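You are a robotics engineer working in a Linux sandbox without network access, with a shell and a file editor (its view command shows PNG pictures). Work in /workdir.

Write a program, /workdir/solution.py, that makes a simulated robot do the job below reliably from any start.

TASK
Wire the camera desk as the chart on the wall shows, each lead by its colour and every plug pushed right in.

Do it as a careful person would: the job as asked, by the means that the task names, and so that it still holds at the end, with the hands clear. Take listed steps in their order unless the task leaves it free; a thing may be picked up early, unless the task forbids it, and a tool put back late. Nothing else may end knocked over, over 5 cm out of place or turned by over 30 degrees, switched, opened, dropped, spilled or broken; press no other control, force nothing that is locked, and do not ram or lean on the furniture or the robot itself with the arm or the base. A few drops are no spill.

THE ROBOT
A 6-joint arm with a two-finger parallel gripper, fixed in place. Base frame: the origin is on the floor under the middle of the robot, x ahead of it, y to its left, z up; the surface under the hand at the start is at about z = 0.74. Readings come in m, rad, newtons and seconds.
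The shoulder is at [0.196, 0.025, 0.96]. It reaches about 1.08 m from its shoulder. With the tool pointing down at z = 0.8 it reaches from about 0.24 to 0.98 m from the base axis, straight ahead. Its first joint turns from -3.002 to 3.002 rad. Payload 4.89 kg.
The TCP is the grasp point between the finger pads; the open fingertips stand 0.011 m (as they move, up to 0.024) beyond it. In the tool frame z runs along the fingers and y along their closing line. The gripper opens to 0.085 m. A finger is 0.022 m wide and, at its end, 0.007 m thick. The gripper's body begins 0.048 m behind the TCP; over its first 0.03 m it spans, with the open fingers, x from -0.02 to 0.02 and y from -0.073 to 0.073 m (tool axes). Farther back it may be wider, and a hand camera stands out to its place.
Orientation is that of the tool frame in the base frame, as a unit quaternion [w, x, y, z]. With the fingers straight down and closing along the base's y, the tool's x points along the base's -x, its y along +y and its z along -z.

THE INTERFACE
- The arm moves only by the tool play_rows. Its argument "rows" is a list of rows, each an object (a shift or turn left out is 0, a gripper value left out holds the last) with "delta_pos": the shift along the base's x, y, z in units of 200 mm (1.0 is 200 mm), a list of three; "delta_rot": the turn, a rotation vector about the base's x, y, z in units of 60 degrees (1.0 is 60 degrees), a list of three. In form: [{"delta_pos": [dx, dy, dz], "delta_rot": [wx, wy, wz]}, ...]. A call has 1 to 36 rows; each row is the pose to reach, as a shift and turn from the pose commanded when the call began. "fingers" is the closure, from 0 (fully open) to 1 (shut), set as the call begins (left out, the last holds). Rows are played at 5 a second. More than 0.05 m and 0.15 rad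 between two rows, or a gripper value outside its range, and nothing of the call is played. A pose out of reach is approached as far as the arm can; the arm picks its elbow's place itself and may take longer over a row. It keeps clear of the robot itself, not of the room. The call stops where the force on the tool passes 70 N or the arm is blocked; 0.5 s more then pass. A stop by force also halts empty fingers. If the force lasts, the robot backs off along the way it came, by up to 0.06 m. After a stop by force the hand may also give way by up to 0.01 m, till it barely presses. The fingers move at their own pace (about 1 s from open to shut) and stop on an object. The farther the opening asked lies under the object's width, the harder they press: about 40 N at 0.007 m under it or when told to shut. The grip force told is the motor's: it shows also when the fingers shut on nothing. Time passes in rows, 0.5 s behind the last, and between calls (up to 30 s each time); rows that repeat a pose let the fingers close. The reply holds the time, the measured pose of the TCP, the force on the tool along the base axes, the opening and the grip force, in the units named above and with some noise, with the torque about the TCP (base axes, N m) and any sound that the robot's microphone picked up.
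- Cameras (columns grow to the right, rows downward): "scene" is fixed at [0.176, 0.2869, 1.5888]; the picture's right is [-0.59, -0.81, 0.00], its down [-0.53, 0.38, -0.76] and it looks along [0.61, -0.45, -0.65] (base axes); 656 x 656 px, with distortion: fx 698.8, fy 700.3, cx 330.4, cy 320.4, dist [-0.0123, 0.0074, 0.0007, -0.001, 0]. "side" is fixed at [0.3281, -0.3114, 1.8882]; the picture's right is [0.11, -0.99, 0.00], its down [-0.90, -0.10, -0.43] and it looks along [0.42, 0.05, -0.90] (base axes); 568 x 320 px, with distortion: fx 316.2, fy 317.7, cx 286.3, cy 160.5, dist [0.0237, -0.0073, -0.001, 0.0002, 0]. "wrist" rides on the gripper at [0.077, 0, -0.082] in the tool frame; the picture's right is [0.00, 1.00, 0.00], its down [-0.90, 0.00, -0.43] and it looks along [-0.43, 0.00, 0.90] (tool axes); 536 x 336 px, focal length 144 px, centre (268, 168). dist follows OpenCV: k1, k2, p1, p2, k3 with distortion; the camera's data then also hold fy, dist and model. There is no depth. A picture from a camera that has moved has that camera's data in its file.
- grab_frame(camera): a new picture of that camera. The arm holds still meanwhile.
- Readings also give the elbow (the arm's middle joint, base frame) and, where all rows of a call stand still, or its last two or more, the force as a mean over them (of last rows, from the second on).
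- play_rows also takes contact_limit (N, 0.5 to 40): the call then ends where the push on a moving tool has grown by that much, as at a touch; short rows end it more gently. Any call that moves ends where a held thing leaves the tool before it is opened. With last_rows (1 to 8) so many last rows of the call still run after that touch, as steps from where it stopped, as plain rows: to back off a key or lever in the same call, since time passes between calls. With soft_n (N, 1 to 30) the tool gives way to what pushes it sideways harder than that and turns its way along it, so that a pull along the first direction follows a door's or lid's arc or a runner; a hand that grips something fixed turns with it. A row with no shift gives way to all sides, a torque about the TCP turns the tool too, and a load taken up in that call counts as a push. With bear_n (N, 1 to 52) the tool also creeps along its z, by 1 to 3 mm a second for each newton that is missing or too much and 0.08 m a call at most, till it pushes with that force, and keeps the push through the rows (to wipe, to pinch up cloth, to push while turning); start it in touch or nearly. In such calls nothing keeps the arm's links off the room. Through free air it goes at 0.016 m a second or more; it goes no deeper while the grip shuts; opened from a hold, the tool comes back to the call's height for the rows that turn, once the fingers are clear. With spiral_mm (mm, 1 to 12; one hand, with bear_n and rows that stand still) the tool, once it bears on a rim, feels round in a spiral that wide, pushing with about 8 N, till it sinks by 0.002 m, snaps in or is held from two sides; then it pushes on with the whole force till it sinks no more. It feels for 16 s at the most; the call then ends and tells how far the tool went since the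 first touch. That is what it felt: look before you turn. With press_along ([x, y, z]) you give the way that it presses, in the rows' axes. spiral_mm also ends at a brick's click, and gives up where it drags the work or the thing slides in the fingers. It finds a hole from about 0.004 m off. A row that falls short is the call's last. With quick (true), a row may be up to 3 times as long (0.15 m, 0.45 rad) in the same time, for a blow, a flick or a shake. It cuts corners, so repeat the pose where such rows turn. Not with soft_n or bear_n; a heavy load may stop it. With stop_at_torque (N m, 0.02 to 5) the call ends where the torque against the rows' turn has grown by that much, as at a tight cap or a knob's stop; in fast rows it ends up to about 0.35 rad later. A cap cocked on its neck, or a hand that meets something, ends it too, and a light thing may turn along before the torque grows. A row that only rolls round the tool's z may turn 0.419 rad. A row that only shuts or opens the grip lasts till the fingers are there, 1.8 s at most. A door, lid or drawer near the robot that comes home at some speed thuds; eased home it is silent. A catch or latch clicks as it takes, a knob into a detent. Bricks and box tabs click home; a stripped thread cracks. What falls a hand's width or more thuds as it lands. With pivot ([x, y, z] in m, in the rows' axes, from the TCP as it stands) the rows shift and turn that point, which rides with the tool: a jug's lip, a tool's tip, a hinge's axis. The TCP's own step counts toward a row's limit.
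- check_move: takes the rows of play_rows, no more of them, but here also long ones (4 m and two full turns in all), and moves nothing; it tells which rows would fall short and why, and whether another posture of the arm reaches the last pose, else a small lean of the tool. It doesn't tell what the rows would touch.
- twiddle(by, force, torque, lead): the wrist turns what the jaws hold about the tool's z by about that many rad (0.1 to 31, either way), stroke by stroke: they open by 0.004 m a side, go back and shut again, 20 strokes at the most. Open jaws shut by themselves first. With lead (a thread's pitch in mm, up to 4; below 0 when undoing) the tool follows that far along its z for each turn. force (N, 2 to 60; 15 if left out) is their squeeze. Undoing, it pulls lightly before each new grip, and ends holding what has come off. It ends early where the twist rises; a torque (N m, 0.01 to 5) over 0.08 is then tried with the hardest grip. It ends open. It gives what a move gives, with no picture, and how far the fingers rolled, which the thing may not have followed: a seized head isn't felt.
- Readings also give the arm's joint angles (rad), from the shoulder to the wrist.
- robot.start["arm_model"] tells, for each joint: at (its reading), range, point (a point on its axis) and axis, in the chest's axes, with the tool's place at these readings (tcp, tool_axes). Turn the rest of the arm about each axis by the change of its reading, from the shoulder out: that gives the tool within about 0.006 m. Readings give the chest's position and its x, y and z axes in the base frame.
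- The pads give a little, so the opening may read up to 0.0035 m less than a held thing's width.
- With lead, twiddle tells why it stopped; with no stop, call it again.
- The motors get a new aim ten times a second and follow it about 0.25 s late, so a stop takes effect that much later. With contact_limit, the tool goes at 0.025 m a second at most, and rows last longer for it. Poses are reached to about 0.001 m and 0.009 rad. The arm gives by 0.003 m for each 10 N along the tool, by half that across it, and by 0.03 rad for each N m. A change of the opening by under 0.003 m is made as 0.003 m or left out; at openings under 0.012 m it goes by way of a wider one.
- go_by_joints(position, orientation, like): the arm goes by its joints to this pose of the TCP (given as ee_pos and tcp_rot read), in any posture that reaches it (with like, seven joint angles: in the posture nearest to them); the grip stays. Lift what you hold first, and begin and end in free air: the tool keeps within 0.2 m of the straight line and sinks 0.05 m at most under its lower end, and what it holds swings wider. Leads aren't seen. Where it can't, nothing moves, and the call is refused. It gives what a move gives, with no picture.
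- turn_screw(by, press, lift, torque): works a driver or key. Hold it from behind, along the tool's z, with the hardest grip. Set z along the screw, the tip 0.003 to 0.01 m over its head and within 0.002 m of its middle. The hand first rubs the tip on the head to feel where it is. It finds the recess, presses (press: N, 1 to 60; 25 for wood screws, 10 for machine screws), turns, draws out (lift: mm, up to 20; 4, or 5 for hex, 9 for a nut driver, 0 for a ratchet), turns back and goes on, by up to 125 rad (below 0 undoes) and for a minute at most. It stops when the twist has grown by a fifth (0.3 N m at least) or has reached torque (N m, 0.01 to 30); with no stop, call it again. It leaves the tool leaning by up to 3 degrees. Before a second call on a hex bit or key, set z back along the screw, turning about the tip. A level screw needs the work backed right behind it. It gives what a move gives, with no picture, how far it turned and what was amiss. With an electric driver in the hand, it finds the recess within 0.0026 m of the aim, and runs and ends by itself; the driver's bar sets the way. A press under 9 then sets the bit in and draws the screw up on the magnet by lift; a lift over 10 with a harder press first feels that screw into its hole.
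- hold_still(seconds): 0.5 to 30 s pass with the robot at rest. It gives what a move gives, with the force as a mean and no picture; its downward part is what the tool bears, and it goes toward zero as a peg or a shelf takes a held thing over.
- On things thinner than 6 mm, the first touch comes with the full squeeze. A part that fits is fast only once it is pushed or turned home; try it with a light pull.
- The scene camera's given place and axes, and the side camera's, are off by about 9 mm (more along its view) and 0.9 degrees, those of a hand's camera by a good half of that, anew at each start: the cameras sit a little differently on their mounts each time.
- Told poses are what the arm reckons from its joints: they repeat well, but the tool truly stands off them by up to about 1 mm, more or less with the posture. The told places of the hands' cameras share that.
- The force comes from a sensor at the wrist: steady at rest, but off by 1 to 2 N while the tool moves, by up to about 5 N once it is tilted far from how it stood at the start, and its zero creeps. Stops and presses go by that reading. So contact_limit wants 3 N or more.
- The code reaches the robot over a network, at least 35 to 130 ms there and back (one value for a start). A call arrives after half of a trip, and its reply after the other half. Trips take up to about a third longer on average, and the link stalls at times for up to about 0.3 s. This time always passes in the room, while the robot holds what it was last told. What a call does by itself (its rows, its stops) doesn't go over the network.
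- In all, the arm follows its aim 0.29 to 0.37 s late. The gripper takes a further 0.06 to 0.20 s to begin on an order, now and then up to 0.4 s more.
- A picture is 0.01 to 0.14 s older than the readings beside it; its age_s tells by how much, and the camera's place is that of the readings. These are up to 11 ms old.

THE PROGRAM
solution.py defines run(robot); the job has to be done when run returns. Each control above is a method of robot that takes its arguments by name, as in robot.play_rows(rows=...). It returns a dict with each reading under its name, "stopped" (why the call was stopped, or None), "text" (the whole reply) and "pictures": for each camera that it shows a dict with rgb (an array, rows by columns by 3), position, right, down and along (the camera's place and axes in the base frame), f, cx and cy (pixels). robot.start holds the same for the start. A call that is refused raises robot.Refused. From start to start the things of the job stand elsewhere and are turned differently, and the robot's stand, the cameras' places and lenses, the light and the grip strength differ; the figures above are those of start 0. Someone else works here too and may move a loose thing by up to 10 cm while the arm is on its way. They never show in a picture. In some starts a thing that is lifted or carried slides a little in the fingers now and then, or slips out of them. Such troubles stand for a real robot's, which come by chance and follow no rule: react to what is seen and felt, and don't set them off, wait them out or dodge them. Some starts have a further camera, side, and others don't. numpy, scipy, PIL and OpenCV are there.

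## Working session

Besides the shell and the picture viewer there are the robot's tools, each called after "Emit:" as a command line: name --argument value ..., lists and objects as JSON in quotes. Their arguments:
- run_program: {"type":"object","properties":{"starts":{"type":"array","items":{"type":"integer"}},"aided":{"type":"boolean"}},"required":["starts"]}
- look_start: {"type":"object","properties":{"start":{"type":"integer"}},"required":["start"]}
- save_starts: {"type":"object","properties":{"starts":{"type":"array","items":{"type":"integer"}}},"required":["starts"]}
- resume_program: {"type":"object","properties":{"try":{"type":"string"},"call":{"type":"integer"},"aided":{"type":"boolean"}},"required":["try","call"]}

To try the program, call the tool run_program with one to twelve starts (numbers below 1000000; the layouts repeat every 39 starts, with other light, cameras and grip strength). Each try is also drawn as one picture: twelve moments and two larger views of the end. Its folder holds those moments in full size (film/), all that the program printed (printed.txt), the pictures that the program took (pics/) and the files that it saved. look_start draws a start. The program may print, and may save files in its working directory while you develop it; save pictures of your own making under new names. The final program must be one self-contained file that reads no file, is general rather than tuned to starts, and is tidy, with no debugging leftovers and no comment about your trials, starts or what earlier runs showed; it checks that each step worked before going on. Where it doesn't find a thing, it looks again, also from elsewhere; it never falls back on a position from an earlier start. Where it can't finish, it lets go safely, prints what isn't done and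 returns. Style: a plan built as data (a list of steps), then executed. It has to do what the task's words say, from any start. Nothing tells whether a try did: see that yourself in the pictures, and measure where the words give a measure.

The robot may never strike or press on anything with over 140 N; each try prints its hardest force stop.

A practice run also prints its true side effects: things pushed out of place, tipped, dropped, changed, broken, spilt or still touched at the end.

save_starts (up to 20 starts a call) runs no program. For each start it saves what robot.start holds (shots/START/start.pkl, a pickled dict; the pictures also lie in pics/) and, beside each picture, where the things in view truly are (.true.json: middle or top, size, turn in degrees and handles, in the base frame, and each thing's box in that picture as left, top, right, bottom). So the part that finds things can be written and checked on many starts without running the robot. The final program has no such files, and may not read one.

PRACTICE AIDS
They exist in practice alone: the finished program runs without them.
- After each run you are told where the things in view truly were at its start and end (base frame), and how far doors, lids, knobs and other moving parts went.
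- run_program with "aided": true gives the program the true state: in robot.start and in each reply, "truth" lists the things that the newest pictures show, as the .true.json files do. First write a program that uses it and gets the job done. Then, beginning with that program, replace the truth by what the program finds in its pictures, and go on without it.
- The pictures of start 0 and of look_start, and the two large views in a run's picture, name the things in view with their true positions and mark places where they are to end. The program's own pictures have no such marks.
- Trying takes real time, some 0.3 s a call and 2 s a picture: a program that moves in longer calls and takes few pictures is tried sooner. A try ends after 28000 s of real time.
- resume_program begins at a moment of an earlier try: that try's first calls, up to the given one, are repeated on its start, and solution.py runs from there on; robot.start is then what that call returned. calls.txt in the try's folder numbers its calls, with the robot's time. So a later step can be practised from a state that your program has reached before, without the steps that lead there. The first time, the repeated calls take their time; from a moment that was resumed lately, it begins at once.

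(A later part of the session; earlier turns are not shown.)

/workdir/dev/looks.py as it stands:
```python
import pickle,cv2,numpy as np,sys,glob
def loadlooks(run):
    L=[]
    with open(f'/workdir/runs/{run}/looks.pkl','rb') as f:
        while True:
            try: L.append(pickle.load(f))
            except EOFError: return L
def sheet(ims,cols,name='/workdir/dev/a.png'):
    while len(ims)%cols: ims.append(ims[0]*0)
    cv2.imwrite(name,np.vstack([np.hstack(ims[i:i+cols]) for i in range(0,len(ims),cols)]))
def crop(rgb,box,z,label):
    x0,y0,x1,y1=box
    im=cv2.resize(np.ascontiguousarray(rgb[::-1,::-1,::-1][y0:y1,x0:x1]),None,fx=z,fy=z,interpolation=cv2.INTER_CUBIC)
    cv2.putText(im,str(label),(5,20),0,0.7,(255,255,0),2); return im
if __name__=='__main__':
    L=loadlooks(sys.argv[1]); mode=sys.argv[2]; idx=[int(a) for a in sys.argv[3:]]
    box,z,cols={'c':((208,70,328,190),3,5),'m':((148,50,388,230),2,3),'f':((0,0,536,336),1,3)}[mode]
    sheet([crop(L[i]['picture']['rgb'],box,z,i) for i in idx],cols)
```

```bash
cd /workdir; cat > dev/log.sh <<'E'
grep -v "^    " /workdir/runs/$1/debug.txt | grep -vE "^   plug|hover|  desk" | awk '/^GRASP/{if(l)print l; l=$0; next} /hand seen|pushed/{sub(/^ +/,""); gsub(/hand seen /,""); l=l" | "$0; next} {if(l)print l; l=""; print} END{print l}' | sed -E 's/ +/ /g; s/GRASP //; s/switcher //; s/pushed depth=/D/; s/snapped=True//; s/offset=//; s/\[ /[/g; s/ \]/]/g; s/ fit / f/g; s/ true / T/g; s/ open 0.0/ o/; s/ lean / L/; s/ tilt / t/' | cut -c1-${2:-230}
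E
for s in 2 7; do echo == $s; bash dev/log.sh 009_start$s; done
```

```text
== 2
mount [-2.4 3.4 2.2 0.2 6.4 5.] units [0.8417 -0.2697 0.7409] 0.03 [4 6 6 6 5 6 7 7 5 3]
red OVERHEAD out [-107. 276.4 7.] h 21 p 0.0 err [0.5 0.7 0.9] t90 L15 o34 | [0. 0. -0.3] 0.1 f0.89 T[-0.5 -0.3 -0.9] 0.0 | [0.4 0. 0.6] 2.0 f0.89 T[-0.4 -0.2 0.2] 0.1 | D0.001  [1. -0.3 -0.3]
red CAM 1 [-59.6 192.9 7.] h -16 p -0.0 err [0. 0.8 0.9] t90 L15 o34 | [-0.3 0. 0.5] 1.7 f0.89 T[-0. -0.2 -0.9] -0.0 | [0.5 0. 0.3] 1.7 f0.92 T[0.2 -0.4 -1.8] -1.7 | D0.0007  [0.7 -0.5 -0.2]
blue HOB CAM out [-114.6 146.3 7.] h 21 p 0.0 err [0.8 0.7 0.9] t90 BLOCKED
blue CAM 2 [-95. 71.9 7.] h 20 p 0.0 err [0.4 0.5 1.1] t86 L15 o34 | [1.2 0. -0.5] -1.5 f0.92 T[-0.4 -0.8 -0.8] -3.0 | [0.4 0. 0.2] 1.7 f0.92 T[-1.6 0.1 -0.7] -1.5 | D0.0011  [1.1 -0.6 -0.2]
blue HOB CAM out [-114.5 146.1 7.] h 20 p 0.0 err [0.9 0.5 0.9] t90 BLOCKED
 tug spot=[-122. 143.3 7.] width=0.021 shift=[46.8 17.5 0.]
blue HOB CAM out [-55.4 170. 7.] h 27 p 0.0 err [0.5 -0.4 0.9] t90 L15 o34 | [0.3 -0. 0.] 0.9 f0.93 T[-0.9 -0.5 -0.9] 0.0 | [0.5 0. -0.2] 1.6 f0.92 T[-0.5 0. -1.2] -1.1 | D0.0013  [1.3 -0. -0.4]
yellow MONITOR [-65.9 3.7 7.] h -29 p -0.0 err [0.3 0.2 0.9] t90 L15 o34 | [-0.1 0. 1.] 1.5 f0.82 T[0.1 -0. -0.9] -0.0 | [1.4 0. -0.7] 1.6 f0.88 T[1. -0.2 -1.7] -1.5 | D0.0  [0. -0.5 -0.5]
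yellow MONITOR in [-71.6 -77.5 7.] h -21 p -0.0 err [-0.2 -0. 0.9] t90 L15 o34 | [0.2 0. 0.3] 1.2 f0.86 T[0.2 0.3 -0.9] -0.0 | [0.2 -0. 1.1] 3.5 f0.92 T[-0.4 0.6 -1.1] -1.2 | D0.0005  [0.5 -0.5 -0.5]
green MIC [-59.9 -68.8 7.] h -3 p -5.6 err [0.8 1.1 0.8] t83 L15 o27 | [-1.1 0. 1.4] 2.9 f0.87 T[-0.9 -0.3 -0.7] -0.4 | [-1. 0. 1.2] 1.4 f0.86 T[0.3 0.4 -2.6] -3.7 | D0.0013  [1.3 -0.4 -0.5]
green COOK MIC out [-56.4 -143. 7.] h -15 p -0.0 err [0.4 1.1 0.9] t90 L15 o27 | [-1.6 0. 1.8] 3.1 f0.88 T[-0.4 -0.4 -0.9] -0.0 | [-1.2 0.1 1.3] 0.0 f0.88 T[0.7 0. -3.5] -3.1 | D0.0014  [1.4 -0.7 -0.2]
purple RECORD [-108.5 -288.4 7.] h -25 p -0.0 err [0. 1. 0.9] t90 L15 o34 | [0.4 0. -0.1] 0.1 f0.88 T[0.5 0.7 -0.9] 0.0 | [0.7 0. 0.6] 2.3 f0.93 T[-0.5 0.2 -0.5] -0.1 | D0.0004  [0.4 -0.5 0.1]
purple RECORDER in [-138.8 -345.7 7.] h -72 p -0.0 err [-1.2 0.3 0.9] t90 L35 o34 | [0.9 0. -0.5] -1.9 f0.84 T[1.2 0.1 -0.9] 0.0 | [-0.7 0. 1.7] 2.2 f0.64 T[-0. -0.6 -0.3] 2.0 | D-0.0007  [-0.7 -0.5 -0.2]
== 7
mount [-1.5 0.3 1.2 -2.6 4.1 4.9] units [0.7918 -0.2199 0.7409] -0.03 [4 6 6 6 5 6 7 7 5 3]
red OVERHEAD out [-151.5 199.1 7.] h -8 p -0.0 err [0. 0.6 0.9] t90 BLOCKED
red CAM 1 [-161.9 125. 7.] h -7 p -0.0 err [0.6 0.5 0.9] t90 BLOCKED
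 postponed colour=red by=blue
blue HOB CAM out [-52.2 212. 7.] h 0 p -0.0 err [0.3 0.1 0.9] t90 L15 o34 | [-0. 0. 0.7] 1.4 f0.89 T[-0.3 0.6 -0.9] 0.0 | [0.6 0. -0.5] 0.6 f0.89 T[-0.4 -0.1 -1.6] -1.4 | D0.0008  [0.8 0.2 -0.2]
blue CAM 2 [-51.5 136.7 7.] h 2 p 0.0 err [-0.1 0.2 0.9] t90 L15 o34 | [0.4 0. -0.] 0.2 f0.88 T[0.1 -0.4 -0.9] -0.0 | [1.1 0. -0.2] 1.2 f0.92 T[-0.8 0.3 -1.1] -0.3 | D0.0007  [0.7 -0.6 -0.5]
red OVERHEAD out [-149.1 189.1 7.] h -11 p -0.0 err [0.5 0.2 0.9] t90 BLOCKED
red CAM 1 [-161.9 124.8 7.] h -8 p -0.0 err [0.6 0.4 0.9] t90 BLOCKED
 tug spot=[-172.6 193.6 7.7] width=0.021 shift=[12.4 32.7 0.]
red OVERHEAD out [-137.6 223.9 7.] h -6 p -0.0 err [-0. -0.2 0.9] t90 L15 o34 | [-0.1 0. -0.1] 0.7 f0.88 T[-0.1 0.6 -0.9] -0.0 | [0.3 -0. 1.2] 2.9 f0.88 T[-0.5 -0.2 -1.] -0.6 | D0.0007  [0.7 -0.4 -0.4]
red CAM 1 [-157.2 114.9 7.] h -52 p -0.0 err [0.3 0.4 0.9] t90 BLOCKED
 tug spot=[-191.1 159.3 7.1] width=0.005 shift=[-63.6 39.8 0.]
 TROUBLE what=something lay under the fingers
red CAM 1 [-158.3 107.9 7.] h -68 p -0.0 err [-0.2 0.5 0.9] t90 BLOCKED
 tug spot=[-186.7 173.5 4.9] width=0.005 shift=[-55.6 83.1 0.]
red CAM 1 [-225. 183.2 7.] h -88 p -0.0 err [-0.9 0.6 0.9] t90 L15 o34 | [1.2 0. -0.5] -1.0 f0.88 T[1. -0.1 -0.9] 0.0 | [-1. 0. 3.7] 7.4 f0.92 T[0.9 0.2 0.1] 4.3 | D-0.0006  [-0.6 -0.1 -0.3]
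yellow MONITOR [-43.6 82. 7.] h 22 p 0.0 err [0.9 0.2 0.9] t90 BLOCKED
yellow MONITOR in [-17.9 10.9 7.] h 20 p 0.0 err [0.5 0.2 0.9] t90 L15 o34 | [-0.5 -0. 1.7] 3.0 f0.79 T[-0.5 0.3 -0.9] 0.0 | [0.7 -0. -0.3] 2.6 f0.92 T[-0.1 0.2 -2.2] -3.2 | D0.0012  [1.2 -0.4 -0.6]
yellow MONITOR [-66.8 22.3 7.] h 49 p 0.0 err [0.1 0.1 0.9] t90 L15 o34 | [0.5 -0. 0.4] 1.2 f0.85 T[-0.9 -0.1 -0.9] 0.0 | [0.6 -0. 0.5] 2.8 f0.92 T[-1.1 0.3 -1.5] -1.5 | D0.0011  [1.1 -0.5 -0.3]
green MIC [-60.9 -180.8 7.] h 26 p 0.0 err [0.7 0.4 0.9] t90 BLOCKED
green COOK MIC out [-28.5 -247.8 7.] h 26 p 0.0 err [1. 0.3 0.9] t90 L15 o27 | [-1.6 0. 2.4] 3.9 f0.88 T[-1. 0. -0.9] 0.0 | [-0.4 0.1 0.7] 0.3 f0.89 T[0.3 0.6 -3.2] -3.7 | D0.0015  [1.5 -0.6 -0.7]
green MIC [-53.3 -176.4 7.] h 27 p 0.0 err [1.4 0.5 0.9] t90 BLOCKED
 tug spot=[-119.3 -202.8 5.] width=0.005 shift=[-95.5 -29.7 0.]
green MIC [-69. -112.2 7.] h 51 p 0.0 err [0.1 0.1 0.9] t90 L15 o27 | [-0.5 -0. 1.4] 2.1 f0.88 T[-0.1 -0.8 -0.9] -0.0 | [-0.4 0. 1.8] 1.1 f0.82 T[0.5 0.6 -2.2] -2.3 | D0.0003  [0.3 -0.2 -0.6]
purple RECORD [-179.5 -297.9 7.] h 20 p 0.0 err [0.8 0.4 0.9] t90 L15 o34 | [0.6 -0. -0.2] -0.6 f0.88 T[-0.4 0.3 -0.9] -0.0 | [-0.5 0. 0.7] 2.4 f0.85 T[-1.1 0.2 -0.4] 0.3 | D0.0011  [1.1 -0.2 -0.1]
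purple RECORDER in [-137.6 -349.4 7.] h -73 p -0.0 err [-0.4 0.3 0.9] t90 L15 o34 | [0.8 0. 0.4] -0.0 f0.58 T[0.4 0.3 -0.9] -0.0 | [-2.7 0. 3.7] 6.4 f0.92 T[-0.9 0.6 1.6] 11.1 | D-0.0046 snapped=False [-4.6 -0.3 -4.6]
 TROUBLE what=the purple plug did not go into RECORDER in
purple RECORDER in [-137.5 -346.9 7.] h -68 p -0.0 err [-0.5 0.1 0.9] t90 L15 o34 | [0.7 0. 0.3] -0.0 f0.8 T[0.5 0.5 -0.9] 0.0 | [0.5 0. 1.1] 2.0 f0.88 T[0.2 0.2 -1.1] -0.2 | D0.0001  [0.1 -0.4 -0.7]
```

```bash
cd /workdir/dev; python3 - <<'E'
from looks import *
L=loadlooks('009_start2'); last=None
for i,l in enumerate(L):
    ts=[(t['centre'],t['yaw'],t['tilt']) for t in l['truth'] if t['name']=='yellow plug' and t['centre'][1]<-0.43]
    if ts and ts!=last: print(i,l['clock'],ts); last=ts
E
awk '/GRASP green COOK/{f=1} f{print; n++} n>22{exit}' ../runs/009_start2/debug.txt | cut -c1-170
```

```text
77 294.9 [([0.809, -0.459, 0.781], -90.0, 90)]
78 305.9 [([0.825, -0.46, 0.78], -91.0, 90)]
95 375.2 [([0.823, -0.466, 0.78], -74.0, 89)]
96 388.0 [([0.823, -0.466, 0.78], -75.0, 90)]
GRASP green COOK MIC out [ -56.4 -143.     7. ] h -15 p -0.0 err [0.4 1.1 0.9] tilt 90 lean 15 open 0.027
    t357.1 at [ -96.9 -131.4   95.5] err [0.2 0.4 0.5] [-3.  1.  1.] F [-0.9, -0.8, -0.2] gap 0.0274 fin=0.68 
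    look 93
  hover shift=[ 0.8 -0.2  0.2] fit=0.9459
    t361.7 at [ -79.6 -136.2   26.4] err [ 0.   0.4 -0.9] [-3.  1.  1.] F [-0.5, -0.4, -0.2] gap 0.0274 con=6.00 
    t363.1 at [ -79.6 -137.3   26.4] err [ 0.  -0.7 -0.9] [-3.  1.  1.] F [-0.9, -0.7, 0.6] gap 0.014 fin=0.98 ['mean force: [-0.76, -0.6, 0.16]']
    look 94
  hand seen [-1.6  0.   1.8] 3.1 fit 0.88 true [-0.4 -0.4 -0.9] -0.0
    t371.1 at [ -79.8 -240.    90.2] err [-0.1  0.7  0.1] [ 4.  0. -5.] F [1.2, 2.3, -1.5] gap 0.014 con=8.00 
    t375.2 at [ -61.1 -284.5   61.1] err [-0.1  0.5  0.7] [6. 1. 0.] F [-0.7, -0.2, 0.3] gap 0.014 con=8.00 
    look 95
  hand seen [-1.2  0.1  1.3] 0.0 fit 0.88 true [ 0.7  0.  -3.5] -3.1
    t376.4 at [ -61.3 -285.4   59.9] err [-0.3 -0.4 -0.5] [-2.  1. -3.] F [-0.6, 0.1, 0.1] gap 0.014  
    t381.1 at [ -22.6 -285.6   60.2] err [-7.6 -0.7 -0.2] [ 4. 19. -2.] F [-2.1, -0.1, -0.8] gap 0.014 con=22.00 ['heard: snap', 'stopped in row 20: TOUCH']
  pushed depth=0.0014 snapped=True offset=[ 1.4 -0.7 -0.2]
    t382.2 at [ -22.6 -285.6   60.2] err [-0.5 -0.   0. ] [0. 0. 0.] F [-4.5, 0.1, -0.1] gap 0.014  
    t383.5 at [ -21.7 -285.3   60.1] err [ 0.4  0.3 -0.1] [0. 0. 0.] F [-0.9, -0.6, -0.4] gap 0.0216 fin=0.74 ['mean force: [-1.94, -0.41, -0.32]']
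    t385.9 at [ -29.7 -285.6   94.7] err [ 0.6 -0.2 -0.3] [0. 0. 0.] F [-0.2, -0.8, -0.7] gap 0.0216 con=8.00 
    t388.0 at [-190.8 -440.3  169.8] err [-0.8 -0.3 -0.2] [-4. -4. -3.] F [-0.4, -0.7, -0.5] gap 0.0842 fin=0.01 
    look 96
    t389.8 at [ -96.  -322.3  159.5] err [ 0.4  0.7 -0.5] [ 0. -2. -0.] F [-0.6, -0.3, -0.2] gap 0.0842 fin=0.01 
    look 97
    t391.4 at [-139.9 -280.   140. ] err [ 0.1  0.  -0. ] [4. 1. 0.] F [-0.7, -1.6, 0.0] gap 0.0842 fin=0.01 
```

```bash
cd /workdir/dev; grep -E "desk" ../runs/009_start2/debug.txt | tail -8 | tr '\n' ';'; python3 - <<'E'
from looks import *
L=loadlooks('009_start2')
sheet([crop(L[i]['picture']['rgb'],(68,60,468,300),2,i) for i in (92,94,95,99)],2)
E
```

```text
  desk 16 5 views, look 82;  desk 17 6 views, look 84;  desk 18 5 views, look 92;  desk 19 5 views, look 92;  desk 20 5 views, look 100;  desk 21 6 views, look 101;  desk 22 5 views, look 109;  desk 23 5 views, look 109;
```

View /workdir/dev/a.png

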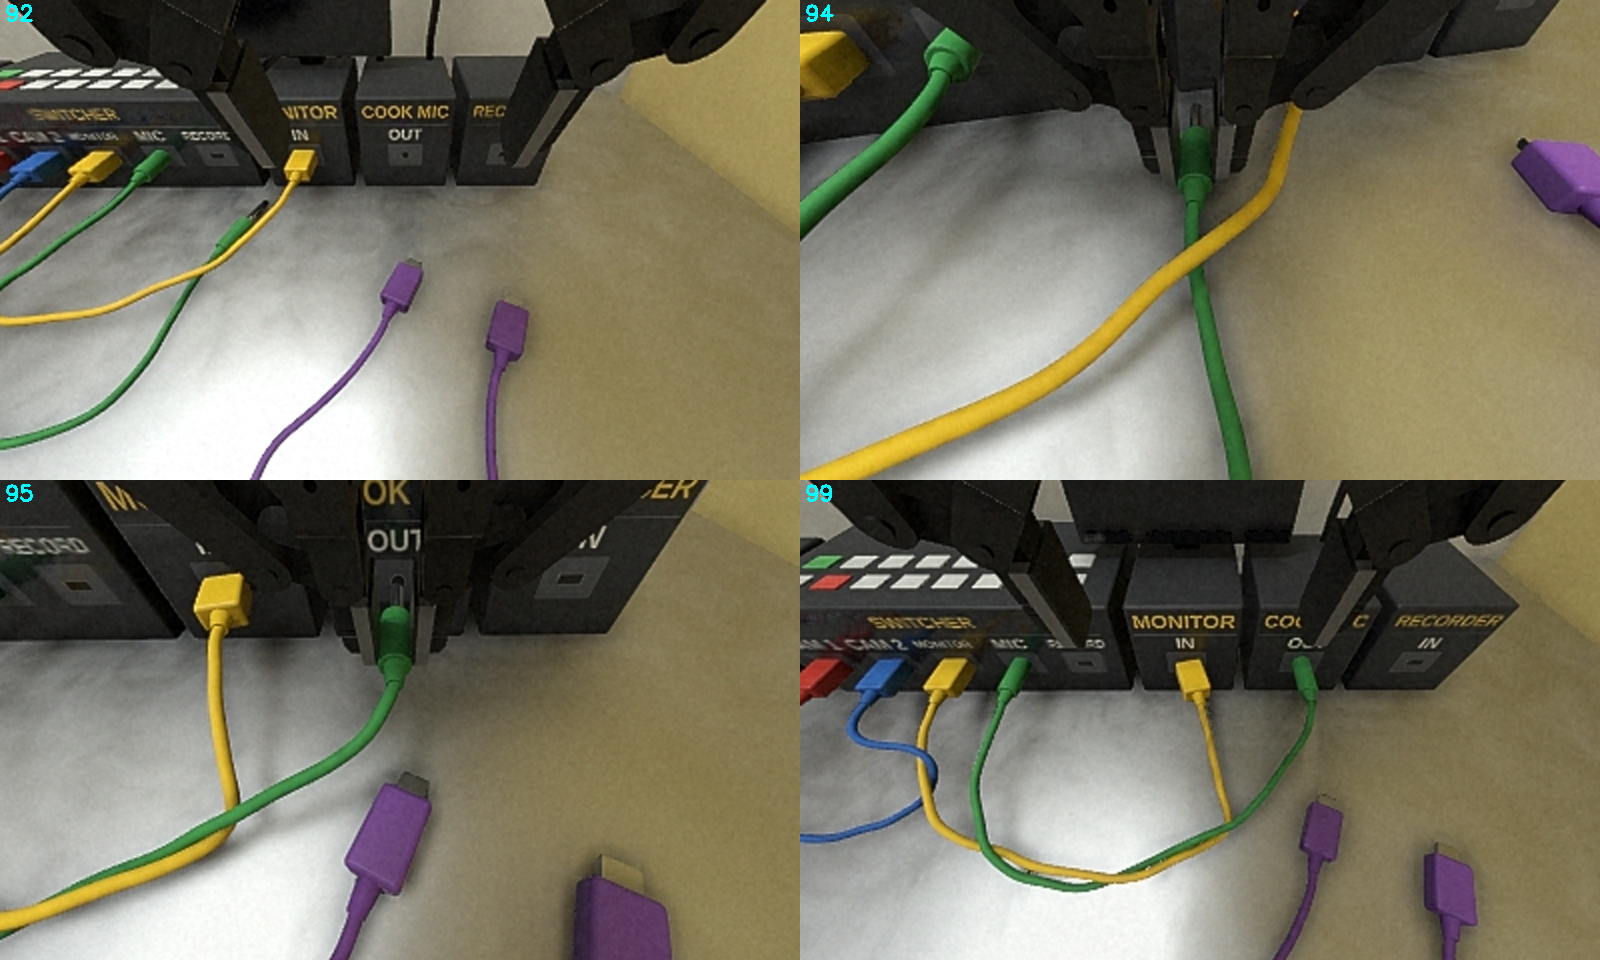

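```bash
cd /workdir/dev && wc -l *.py && cat p1_base.py
```

```text
   61 ba0.py
   52 dbg.py
   10 desks.py
   14 geo.py
   12 keys0.py
   33 lib.py
   18 looks.py
   15 mont.py
   16 mont2.py
  228 p1_base.py
   79 p2_survey.py
  236 p3_leads.py
  110 p4_arm.py
  157 p5_plan.py
  283 p6_job.py
    8 t1.py
   19 t10.py
   12 t11.py
   14 t12.py
   13 t13.py
    7 t14.py
   23 t2.py
   22 t2b.py
   26 t3.py
   10 t4.py
   28 t5.py
   17 t6.py
   10 t7.py
   19 t8.py
    8 t9.py
   16 x1.py
   10 x2.py
 1586 total
"""Wire the camera desk as the wall chart shows."""
from dataclasses import dataclass
from itertools import product

import cv2
import numpy as np
from scipy.ndimage import gaussian_filter
from scipy.optimize import least_squares
from scipy.spatial import cKDTree
from scipy.spatial.transform import Rotation

DESK_Z = 0.74
UP = np.array([0.0, 0.0, 1.0])

# The row of units, in its own frame: the origin is on the desk under the switcher's middle port,
# x runs into the front panels and y to the left.
KEYS_Z = 0.094
PORT_Z = 0.040
# name: (y, width and height of the opening)
PORTS = {
    "OVERHEAD out": (0.285, 0.015, 0.0055),
    "HOB CAM out": (0.190, 0.015, 0.0055),
    "switcher CAM 1": (0.105, 0.015, 0.0055),
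    "switcher CAM 2": (0.0525, 0.015, 0.0055),
    "switcher MONITOR": (0.0, 0.015, 0.0055),
    "switcher MIC": (-0.0525, 0.0066, 0.0066),
    "switcher RECORD": (-0.105, 0.013, 0.0055),
    "MONITOR in": (-0.190, 0.015, 0.0055),
    "COOK MIC out": (-0.285, 0.0066, 0.0066),
    "RECORDER in": (-0.380, 0.013, 0.0055),
}

# The colours of the leads as the cameras see them, in their order round the colour wheel.
COLOURS = {"red": (190, 65, 58), "yellow": (210, 170, 45), "green": (66, 122, 66),
           "blue": (60, 100, 170), "purple": (108, 68, 125)}


@dataclass(frozen=True)
class Kind:
    """A kind of plug: the size of its coloured body and the length of its metal nose."""
    length: float
    width: float
    nose: float
    round: bool


FLAT, JACK = Kind(0.0315, 0.021, 0.009, False), Kind(0.0315, 0.014, 0.030, True)
KINDS = {"red": FLAT, "yellow": FLAT, "green": JACK, "blue": FLAT, "purple": FLAT}
THICK, ROUNDING = 0.014, 0.002
BOOT, BOOT_RADIUS, CABLE, CABLE_RADIUS = 0.012, 0.005, 0.33, 0.0025


class Trouble(Exception):
    """A step did not work."""


class Covered(Exception):
    """Another loose lead lies in the way."""

    def __init__(self, colour):
        super().__init__(f"the {colour} lead lies in the way")
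        self.colour = colour


# ---------------------------------------------------------------- geometry

def turn(vector):
    return Rotation.from_rotvec(vector).as_matrix()


def turn_z(angle):
    return turn([0.0, 0.0, angle])


def rotvec(matrix):
    return Rotation.from_matrix(matrix).as_rotvec()


def wrap(angle):
    return (angle + np.pi) % (2 * np.pi) - np.pi


def tool_axes(heading, lean):
    """Fingers down and closing across the heading, their tips swung forward by lean."""
    return turn_z(heading) @ turn([0.0, -lean, 0.0]) @ np.diag([-1.0, 1.0, -1.0])


@dataclass
class Frame:
    origin: np.ndarray
    axes: np.ndarray

    @property
    def heading(self):
        return np.arctan2(self.axes[1, 0], self.axes[0, 0])

    @property
    def pitch(self):
        return np.arcsin(self.axes[2, 0])

    def out(self, points):
        return np.asarray(points, float) @ self.axes.T + self.origin

    def into(self, points):
        return (np.asarray(points, float) - self.origin) @ self.axes

    def carry(self, inner):
        return Frame(self.out(inner.origin), self.axes @ inner.axes)

    def relate(self, other):
        return Frame(self.into(other.origin), self.axes.T @ other.axes)

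    def inverse(self):
        return Frame(self.into(np.zeros(3)), self.axes.T)

    def shifted(self, shift):
        return Frame(self.origin + shift, self.axes)


class View:
    """A picture and its camera; mount is a small correction (shift, turn) in the camera's axes."""

    def __init__(self, picture, mount=np.zeros(6)):
        self.rgb = np.ascontiguousarray(picture["rgb"])
        u, _, vt = np.linalg.svd(np.array([picture[k] for k in ("right", "down", "along")], float).T)
        self.told = Frame(np.array(picture["position"], float), u @ vt)
        self.focal = np.array([picture["f"], picture.get("fy", picture["f"])])
        self.centre = np.array([picture["cx"], picture["cy"]]) - 0.5
        self.dist = picture.get("dist")
        self.free = np.ones(self.rgb.shape[:2], np.uint8)
        self.set_mount(mount)

    def set_mount(self, mount):
        self.camera = self.told.carry(Frame(mount[:3], turn(mount[3:])))

    def project(self, points):
        local = self.camera.into(points)
        flat = local[..., :2] / np.maximum(local[..., 2:], 1e-3)
        if self.dist is not None:
            r2 = np.minimum((flat ** 2).sum(-1, keepdims=True), 2.0)
            flat = flat * (1 + self.dist[0] * r2 + self.dist[1] * r2 ** 2)
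        return flat * self.focal + self.centre

    def on_level(self, pixels, z):
        flat = (np.asarray(pixels, float) - self.centre) / self.focal
        rays = np.concatenate([flat, np.ones_like(flat[..., :1])], -1) @ self.camera.axes.T
        return self.camera.origin + rays * ((z - self.camera.origin[2]) / rays[..., 2:])

    def sample(self, points, image=None, mode=cv2.INTER_LINEAR):
        """The image at a 2-D grid of points, and where they are in sight."""
        pixels = np.clip(self.project(points), -99, 9999).astype(np.float32)
        values = cv2.remap(self.rgb if image is None else image, pixels, None, mode)
        return values, cv2.remap(self.free, pixels, None, cv2.INTER_NEAREST) > 0


def level_grid(xs, ys, z):
    x, y = np.meshgrid(xs, ys, indexing="ij")
    return np.stack([x, y, np.full_like(x, z)], -1)


# ---------------------------------------------------------------- finding the units

def key_pad_pattern(heading, step):
    """The switcher's top with its two rows of keys, and the part of the square that it covers."""
    span = np.arange(-0.14, 0.1401, step / 3)[: 3 * (int(0.28 / step) // 2 * 2 - 1)]
    span = span - span.mean()
    local = level_grid(span, span, 0.0) @ turn_z(heading)
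    x, y = local[..., 0], local[..., 1]
    keys = (abs(x) < 0.03) & (abs(y) < 0.12) & (abs(x % 0.03 - 0.015) < 0.011) & (abs(y % 0.03 - 0.015) < 0.011)
    pattern = np.where(keys[..., None], 1.0, 0.15) * np.ones(3)
    pattern[keys & (x > 0) & (y > 0.09)] = (0.45, 0.85, 0.45)
    pattern[keys & (x < 0) & (abs(y - 0.075) < 0.015)] = (0.95, 0.35, 0.3)
    cover = (x > -0.045) & (x < 0.075) & (abs(y) < 0.132)
    size = (len(span) // 3,) * 2
    pattern = cv2.resize(pattern.astype(np.float32), size, interpolation=cv2.INTER_AREA)
    return cv2.GaussianBlur(pattern, (0, 0), 0.003 / step), cover[1::3, 1::3].astype(np.float32)


def match_key_pad(view, middle, reach, headings, step):
    span = np.arange(-reach - 0.14, reach + 0.14, step)
    grid = level_grid(middle[0] + span, middle[1] + span, DESK_Z + KEYS_Z)
    top = view.sample(grid)[0].astype(np.float32).mean(2)
    best = (-1.0, None)
    for heading in headings:
        pattern, cover = key_pad_pattern(heading, step)
        pattern = pattern.mean(2)
        pattern = (pattern - pattern[cover > 0].mean()) * cover
        product, total, squares = (cv2.matchTemplate(a, b, cv2.TM_CCORR)
                                   for a, b in ((top, pattern), (top, cover), (top * top, cover)))
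        spread = np.maximum(squares - total ** 2 / cover.sum(), 100 * cover.sum())
        score = product / np.sqrt(spread * (pattern ** 2).sum())
        i, j = np.unravel_index(score.argmax(), score.shape)
        if score[i, j] > best[0]:
            half = len(cover) // 2
            best = (score[i, j], Frame(grid[i + half, j + half], turn_z(heading)))
    return best


def find_units(view):
    """The frame of the row of units from the switcher's keys, and how well they match (0 to 1)."""
    _, pad = match_key_pad(view, (0.0, 0.0), 1.15, np.radians(np.arange(0, 360, 6)), 0.006)
    facing = pad.heading if pad.axes[:, 0] @ pad.origin > 0 else pad.heading + np.pi
    score, pad = match_key_pad(view, pad.origin, 0.03, facing + np.radians(np.arange(-7, 7.1, 0.5)), 0.002)
    return Frame(pad.out([-0.047, 0.0, -KEYS_Z]), pad.axes), score


# ---------------------------------------------------------------- the hand

FINGER, TIP, OPEN = 0.022, 0.0237, 0.085
CAMERA_BOX = np.array([[x, y, z] for x in (0.05, 0.1) for y in (-0.045, 0.045) for z in (-0.13, -0.072)])
MOST_TURN = np.radians(120)


def tip_length(gap):
    """How far the fingertips stand beyond the TCP at an opening."""
    return min(np.sqrt(0.0572 ** 2 - (gap / 2 - 0.0049) ** 2) - 0.032, TIP)


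def hand_parts(gap):
    """The corners of convex pieces that make up the hand, in the tool's frame."""
    tip, inner = tip_length(gap), gap / 2
    pad = [(0.011, inner, tip), (0.011, inner + 0.007, tip), (0.007, inner + 0.013, tip - 0.018),
           (0.011, inner, tip - 0.038), (0.011, inner + 0.014, tip - 0.038)]
    knuckle = [(0.0135, inner + 0.014, tip - 0.036), (0.0135, inner + 0.034, tip - 0.050),
               (0.0195, inner + 0.002, tip - 0.044), (0.0195, 0.008, -0.075), (0.0195, 0.068, -0.072)]
    palm = [(0.030, 0.040, -0.085), (0.022, 0.030, -0.050), (0.030, -0.040, -0.085), (0.022, -0.030, -0.050)]
    pieces = [np.array(piece) * [1, side, 1] for piece in (pad, knuckle) for side in (1, -1)] + [np.array(palm)]
    return [np.r_[piece, piece * [-1, 1, 1]] for piece in pieces]
```

```bash
cd /workdir/dev && cat p2_survey.py p3_leads.py
```

```text
def port_pattern(width, height, step):
    """A port's plate with its rimmed opening, as it looks on the panel."""
    fine = step / 5
    y = (np.arange(5 * 81) - 202) * fine
    z = (np.arange(5 * 57) - 142) * fine
    y, z = np.meshgrid(abs(y), abs(z))
    outside = np.hypot(y, z) - width / 2 if width == height else np.maximum(y - width / 2, z - height / 2)
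    shade = np.where((y < 0.016) & (z < 0.012), 1.35, 1.0)
    shade[outside < 0.0008] = 1.75
    shade[outside < 0] = 0.75
    return cv2.resize(shade.astype(np.float32), (81, 57), interpolation=cv2.INTER_AREA)


def peak_offset(low, middle, high):
    return 0.5 * (low - high) / min(low - 2 * middle + high, -1e-9)


def match_port(view, units, name, place, search):
    """The pixel at which a port lies, looked for within search (m) of its place, or None."""
    step = 0.0005
    margin = int(search / step)
    y, z = np.meshgrid(-step * np.arange(-40 - margin, 41 + margin), -step * np.arange(-28 - margin, 29 + margin))
    grid = units.out(place + np.stack([np.zeros_like(y), y, z], -1))
    probes = view.project(units.out(place + [[0, 0, 0], [0, 0.001, 0], [0, 0, 0.001]]))
    scales = np.linalg.svd((probes[1:] - probes[0]).T, compute_uv=False)
    patch, seen = view.sample(grid, view.rgb.mean(2, dtype=np.float32), cv2.INTER_CUBIC)
    if scales[1] < 0.45 or not seen[margin:-margin, margin:-margin].all():
        return None
    blur = np.clip(0.6 / np.linalg.norm(probes[1:] - probes[0], axis=1) / 0.5, 0.5, 4)
    pattern = cv2.GaussianBlur(port_pattern(*PORTS[name][1:], step), (0, 0), blur[0], sigmaY=blur[1])
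    patch, pattern = (image - cv2.GaussianBlur(image, (0, 0), 8) for image in (np.minimum(patch, 1.8 * np.median(patch)), pattern))
    score = cv2.matchTemplate(patch, pattern, cv2.TM_CCOEFF_NORMED)
    i, j = np.unravel_index(score.argmax(), score.shape)
    if score[i, j] < 0.6 or min(i, j) == 0 or max(i, j) == 2 * margin:
        return None
    shift = np.array([0, j + peak_offset(*score[i, j - 1:j + 2]) - margin, i + peak_offset(*score[i - 1:i + 2, j]) - margin])
    return view.project(units.out(place - step * shift))


def fit_ports(views, rough):
    """Fit the hand camera's mount, the frame of the units and each port's place to several views."""
    names = list(PORTS)
    nominal = np.array([[0.0, PORTS[name][0], PORT_Z] for name in names])
    spread = np.r_[[0.006] * 3, [0.012] * 3, 0.02, 0.02, 0.004, 0.03, np.tile([0.0003, 0.0005, 0.0003], len(names))]

    def unpack(x):
        x = x * spread
        for view in views:
            view.set_mount(x[:6])
        return x[:6], rough.carry(Frame(x[6:9], turn_z(x[9]))), nominal + x[10:].reshape(-1, 3)

    def errors(x):
        _, units, places = unpack(x)
        points = units.out(places)
        misses = [(view.project(points[found]) - pixels).ravel() / noise for view, found, pixels in sightings]
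        return np.concatenate([np.sign(m) * np.sqrt(4 * np.log1p(m * m / 4)) for m in misses] + [x])

    x = np.zeros(len(spread))
    for search, noise in ((0.022, 2.0), (0.008, 0.5), (0.003, 0.15), (0.002, 0.15)):
        _, units, places = unpack(x)
        sightings = []
        for view in views:
            pixels = [match_port(view, units, name, place, search) for name, place in zip(names, places)]
            found = [k for k, pixel in enumerate(pixels) if pixel is not None]
            if found:
                sightings.append((view, found, np.array([pixels[k] for k in found])))
        if len(sightings) < 5:
            raise Trouble("too few ports in sight")
        x = least_squares(errors, x, max_nfev=30).x
    mount, units, places = unpack(x)
    counts = np.zeros(len(names), int)
    for view, found, pixels in sightings:
        counts[found] += np.linalg.norm(view.project(units.out(places[found])) - pixels, axis=1) < 0.6
    DEBUG('fit', mount=mount, units=units, places=places, nominal=nominal, counts=counts, sightings=sightings)
    if counts.min() < 2:
        raise Trouble(f"the port {names[counts.argmin()]} was not seen")
    return mount, units, dict(zip(names, units.out(places)))


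# ---------------------------------------------------------------- seeing the leads

def colour_shares(rgb):
    """How much of each lead's colour the pixels hold: 1 for the colour itself, 0 for any grey."""
    tints = -np.diff(np.array(list(COLOURS.values()), np.float32), axis=1)
    tint = -np.diff(rgb.astype(np.float32), axis=-1)
    shares = np.zeros((len(tints),) + rgb.shape[:-1], np.float32)
    for k in range(len(tints)):
        pair = tint @ np.linalg.inv(tints[[k - 1, k]])
        between = (pair >= 0).all(-1)
        shares[k - 1] += pair[..., 0] * between
        shares[k] += pair[..., 1] * between
    return dict(zip(COLOURS, shares))


class HandView(View):
    """A picture of the hand camera, with the hand masked out and the leads' colours picked out."""

    def __init__(self, picture, mount, tool, hand):
        super().__init__(picture, mount)
        for part in hand:
            outline = cv2.convexHull(self.project(tool.out(part)).astype(np.float32))
            cv2.fillConvexPoly(self.free, np.round(outline).astype(np.int32), 0)
        rgb = cv2.GaussianBlur(self.rgb.astype(np.float32), (0, 0), 0.5)
        bright = rgb.max(-1)
        self.shades = np.dstack([0.4 * rgb.mean(-1), np.diff(rgb, axis=-1)])
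        self.purity = {name: share * (max(COLOURS[name]) + 15) / (bright + 15) for name, share in colour_shares(rgb).items()}
        # The desk mirrors a yellowish wall; that tint is taken off.
        yellow = self.purity["yellow"]
        others = np.max([image for name, image in self.purity.items() if name != "yellow"], 0)
        plain = cv2.erode(((others < 0.25) & (yellow < 0.65) & (bright > 60)).astype(np.float32), np.ones((3, 3)))
        tint = cv2.GaussianBlur(yellow * plain, (0, 0), 6) / (cv2.GaussianBlur(plain, (0, 0), 6) + 1e-3)
        self.purity["yellow"] = np.maximum(yellow - tint, 0) / (1 - tint)
        stack = np.array(list(self.purity.values()))
        self.labels = np.where(stack.max(0) > 0.3, stack.argmax(0) + 1, 0).astype(np.uint8)


def label_of(colour):
    return list(COLOURS).index(colour) + 1


def body_points(kind):
    """Points whose convex hull is the plug's coloured body, in the plug's frame."""
    if kind.round:
        angles = np.linspace(0, 2 * np.pi, 24, endpoint=False)
        rings = [(0, -0.001), (-0.001, 0), (0.001 - kind.length, 0), (-kind.length, -0.001)]
        return np.array([[x, (kind.width / 2 + less) * np.cos(a), (kind.width / 2 + less) * np.sin(a)]
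                         for x, less in rings for a in angles])
    bulges = np.array([way for way in np.ndindex(3, 3, 3) if any(way)], float)
    bulges *= ROUNDING / np.linalg.norm(bulges, axis=1, keepdims=True)
    corner = np.array([kind.length, kind.width, THICK]) / 2 - ROUNDING + bulges
    return np.concatenate([corner * (2 * np.array(side) - 1) for side in np.ndindex(2, 2, 2)]) - [kind.length / 2, 0, 0]


def outline_points(view, plug, kind):
    """Points along the body's outline in a view (in the plug's frame), with its outward normals."""
    body = body_points(kind)
    pixels = view.project(plug.out(body))
    order = cv2.convexHull(pixels.astype(np.float32), returnPoints=False).ravel()
    order = np.r_[order, order[0]]
    sides = np.diff(pixels[order], axis=0)
    marks = np.r_[0, np.cumsum(np.linalg.norm(sides, axis=1))]
    stations = np.linspace(0, marks[-1], int(np.clip(marks[-1] / 1.5, 12, 90)), endpoint=False)
    points = np.stack([np.interp(stations, marks, body[order, k]) for k in range(3)], 1)
    normals = sides[np.searchsorted(marks, stations, "right") - 1] @ [[0, -1], [1, 0]]
    normals /= np.linalg.norm(normals, axis=1, keepdims=True)
    ring = BOOT_RADIUS * np.array([[0, np.cos(a), np.sin(a)] for a in np.arange(12) * np.pi / 6])
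    boot = view.project(plug.out(np.r_[ring, 0.8 * ring - [BOOT, 0, 0]] - [kind.length, 0, 0]))
    boot = cv2.convexHull(boot.astype(np.float32))
    clear = np.array([cv2.pointPolygonTest(boot, tuple(pixel), False) < 0 for pixel in view.project(plug.out(points))])
    return points[clear], normals[clear]


def find_edges(view, colour, pixels, normals, reach):
    """How far along each normal the colour ends (NaN if nowhere), and whether that place is in sight."""
    offsets = np.arange(-reach - 2.5, reach + 2.51, 0.25)
    lines = (pixels[:, None] + offsets[:, None] * normals[:, None]).astype(np.float32)
    purity, shades = (cv2.remap(image, lines, None, cv2.INTER_LINEAR) for image in (view.purity[colour], view.shades))
    labels, free = (cv2.remap(image, lines, None, cv2.INTER_NEAREST) for image in (view.labels, view.free))
    hidden = (free == 0) | ((labels != 0) & (labels != label_of(colour)))
    ends = (purity[:, 10:-11] >= 0.4) & (purity[:, 11:-10] < 0.4)
    nearest = np.where(ends, abs(offsets[10:-11]), np.inf).argmin(1)
    rows, window = np.arange(len(pixels))[:, None], nearest[:, None] + 10 + np.arange(-7, 10)
    profile = shades[rows, window]
    profile = profile - profile[:, -3:].mean(1, keepdims=True)
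    contrast = profile[:, :3].mean(1, keepdims=True)
    filled = np.clip((profile * contrast).sum(-1) / ((contrast ** 2).sum(-1) + 1e-3), 0, 1)
    edges = offsets[window[:, 0]] + 0.25 * (filled.sum(1) - 0.5)
    sound = ends.any(1) & (np.linalg.norm(contrast[:, 0], axis=1) > 12) & ~hidden[rows, window].any(1)
    middle = len(offsets) // 2
    return np.where(sound, edges, np.nan), ~hidden[:, middle - 7:middle + 10].any(1)


def fit_plug(views, colour, guess, doubt, reaches=(0.008, 0.004, 0.002, 0.0015), ends_only=False):
    """The plug's frame (origin in its body's front face, x forward) and the share of its outline that fits.

    doubt is how far the guess may be off: three shifts and three turns, in its own axes.
    ends_only leaves out the sides, whose colour the finger pads mirror.
    """
    kind = KINDS[colour]
    middle = np.array([-kind.length / 2, 0, 0])

    def placed(x):
        swing = turn(x[3:6] * doubt[3:])
        return guess.carry(Frame(x[:3] * doubt[:3] + middle - swing @ middle, swing))

    def errors(x):
        plug = placed(x)
        misses = np.concatenate([(((view.project(plug.out(points)) - pixels) * normals).sum(1) + bleed * x[6]) / noise
                                 for view, points, normals, pixels, noise in marks])
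        return np.r_[np.sign(misses) * np.sqrt(np.log1p(misses ** 2)), x]

    # The seventh unknown is how far the colour bleeds over the outline.
    x, doubt, bleed = np.zeros(7), np.asarray(doubt, float), 0.3 if len(views) > 1 else 0.01
    for reach in reaches:
        plug, marks, in_sight = placed(x), [], 0
        for view in views:
            depth = view.camera.into(plug.out(middle))[2]
            if not 0.05 < depth < 0.36:
                continue
            scale = view.focal[0] / depth
            points, normals = outline_points(view, plug, kind)
            if ends_only:
                points, normals = (values[abs(normals[:, 1]) > 0.55] for values in (points, normals))
            if not len(points):
                continue
            pixels = view.project(plug.out(points))
            edges, seen = find_edges(view, colour, pixels, normals, np.ceil(reach * scale + 0.5))
            found = np.isfinite(edges)
            in_sight += (seen | found).sum()
            if found.any():
                pixels = pixels[found] + normals[found] * edges[found, None]
                marks.append((view, points[found], normals[found], pixels, max(0.5, reach * scale / 3)))
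        if not marks:
            return guess, 0.0
        x = least_squares(errors, x, max_nfev=12).x
    fitting = (abs(errors(x)[:-7]) < 1.15).sum()
    return placed(x), fitting / (in_sight + 2)


class Desk:
    """The leads in space: the small cells in front of the units that every view shows in one colour."""

    CELL = 0.0025

    def __init__(self, views, units, low_y, high_y):
        self.views = views
        self.units = units
        spans = [np.arange(low, high, self.CELL) for low, high in ((-0.42, -0.001), (low_y, high_y), (0.00125, 0.06))]
        cells = np.stack(np.meshgrid(*spans, indexing="ij"), -1)
        flat = units.out(cells).reshape(len(cells), -1, 3)
        votes = np.zeros((len(COLOURS) + 1,) + flat.shape[:2], np.int8)
        for view in views:
            labels, seen = view.sample(flat, view.labels, cv2.INTER_NEAREST)
            seen &= ((flat - view.camera.origin) ** 2).sum(-1) < 0.42 ** 2
            for label, count in enumerate(votes):
                count += seen & (labels == label)
        most = votes.max(0)
        total = votes.sum(0)
        filled = (votes[0] <= total // 9) & (most >= 3) & (2 * most >= total)
        self.grid = np.where(filled, votes.argmax(0), 0).reshape(cells.shape[:3])
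        self.cells = flat.reshape(cells.shape)
        self.points, self.labels = self.cells[self.grid > 0], self.grid[self.grid > 0]

    def lumps(self, colour):
        """Rough frames of the thick places of a lead, the thickest first."""
        kind, own = KINDS[colour], self.grid == label_of(colour)
        mass = gaussian_filter(own.astype(np.float32), 2.0, mode="constant")[own]
        points = self.cells[own]
        for _ in range(4):
            if not len(points) or mass.max() < 0.3:
                return
            offsets = points - points[mass.argmax()]
            thick = points[(np.linalg.norm(offsets, axis=1) < 0.028) & (mass > 0.6 * mass.max())]
            middle = thick.mean(0)
            along = np.linalg.eigh((thick - middle)[:, :2].T @ (thick - middle)[:, :2])[1][:, 1]
            axes = turn_z(np.arctan2(along[1], along[0]))
            lump = Frame(middle + axes[:, 0] * kind.length / 2, axes)
            yield lump
            rest = (abs(lump.into(points) + [kind.length / 2, 0, 0]) > [0.028, 0.015, 0.03]).any(1)
            points, mass = points[rest], mass[rest]

    def shows(self, colour, points):
        """In what share of their sightings the points have that colour."""
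        sightings = [view.sample(points[None], view.labels, cv2.INTER_NEAREST) for view in self.views]
        labels = np.concatenate([labels[seen] for labels, seen in sightings])
        return (labels == label_of(colour)).sum() / max(len(labels), 1)

    def plugs(self, colour):
        """The frames of a lead's plugs, as far as they are seen."""
        kind, found = KINDS[colour], []
        doubt = [0.006, 0.006, 0.006, 0.01 if kind.round else 0.3, 0.3, 0.3]
        stub = np.array([[0.009, 0, 0], [0.012, 0, 0], [0.015, 0, 0]])
        for lump in self.lumps(colour):
            # Each end is tried as the front; the boot is at the back.
            ways = [lump, lump.carry(Frame(np.array([-kind.length, 0, 0]), turn_z(np.pi)))]
            fits = [fit_plug(self.views, colour, way, doubt) for way in ways]
            boots = [self.shows(colour, plug.out(-stub - [kind.length, 0, 0])) - self.shows(colour, plug.out(stub)) for plug, _ in fits]
            plug, fit = max(zip(fits, boots), key=lambda both: both[0][1] + 0.5 * both[1])[0]
            DEBUG('plug', colour=colour, at=self.units.into(plug.origin), fit=fit, stub=(np.round(boots, 2), [round(float(f), 2) for _, f in fits]))
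            if fit > 0.6 and all(np.linalg.norm(plug.origin - other.origin) > 0.012 for other in found):
                found.append(plug)
            if len(found) == 2:
                break
        return found

    def trace(self, colour, plug):
        """Points 0.008 apart along a lead, from a plug's front some way down its cable."""
        own = self.points[self.labels == label_of(colour)]
        path = [plug.out([-0.008 * k, 0, 0]) for k in range(6)]
        way, blind = -plug.axes[:, 0], 0
        while len(path) < 24 and blind < 3:
            offsets = own - path[-1]
            reach = np.linalg.norm(offsets, axis=1)
            ahead = (abs(reach - 0.010) < 0.004) & (offsets @ way > 0.75 * reach)
            blind = 0 if ahead.any() else blind + 1
            if ahead.any():
                way = offsets[ahead].mean(0)
                way /= np.linalg.norm(way)
            path.append(path[-1] + 0.008 * way)
        return np.array(path[:len(path) - blind])

    def obstacles(self, colour, path):
        """All points but those of the stretch of lead along the path."""
        offsets = (self.points[:, None] - path) * [1, 1, 0.6]
        girth = np.where(np.arange(len(path)) < 6, KINDS[colour].width / 2 + 0.007, 0.009)
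        own = (self.labels == label_of(colour)) & (np.linalg.norm(offsets, axis=2) < girth).any(1)
        return self.points[~own]

    def crowding(self, colour, plug):
        """The colour of the other lead that has most of itself close to a plug, or None."""
        near = np.linalg.norm(self.points - plug.out([-0.016, 0, 0]), axis=1) < 0.03
        counts = np.bincount(self.labels[near & (self.labels != label_of(colour))], minlength=1)
        return list(COLOURS)[counts.argmax() - 1] if counts.max() > 4 else None
```

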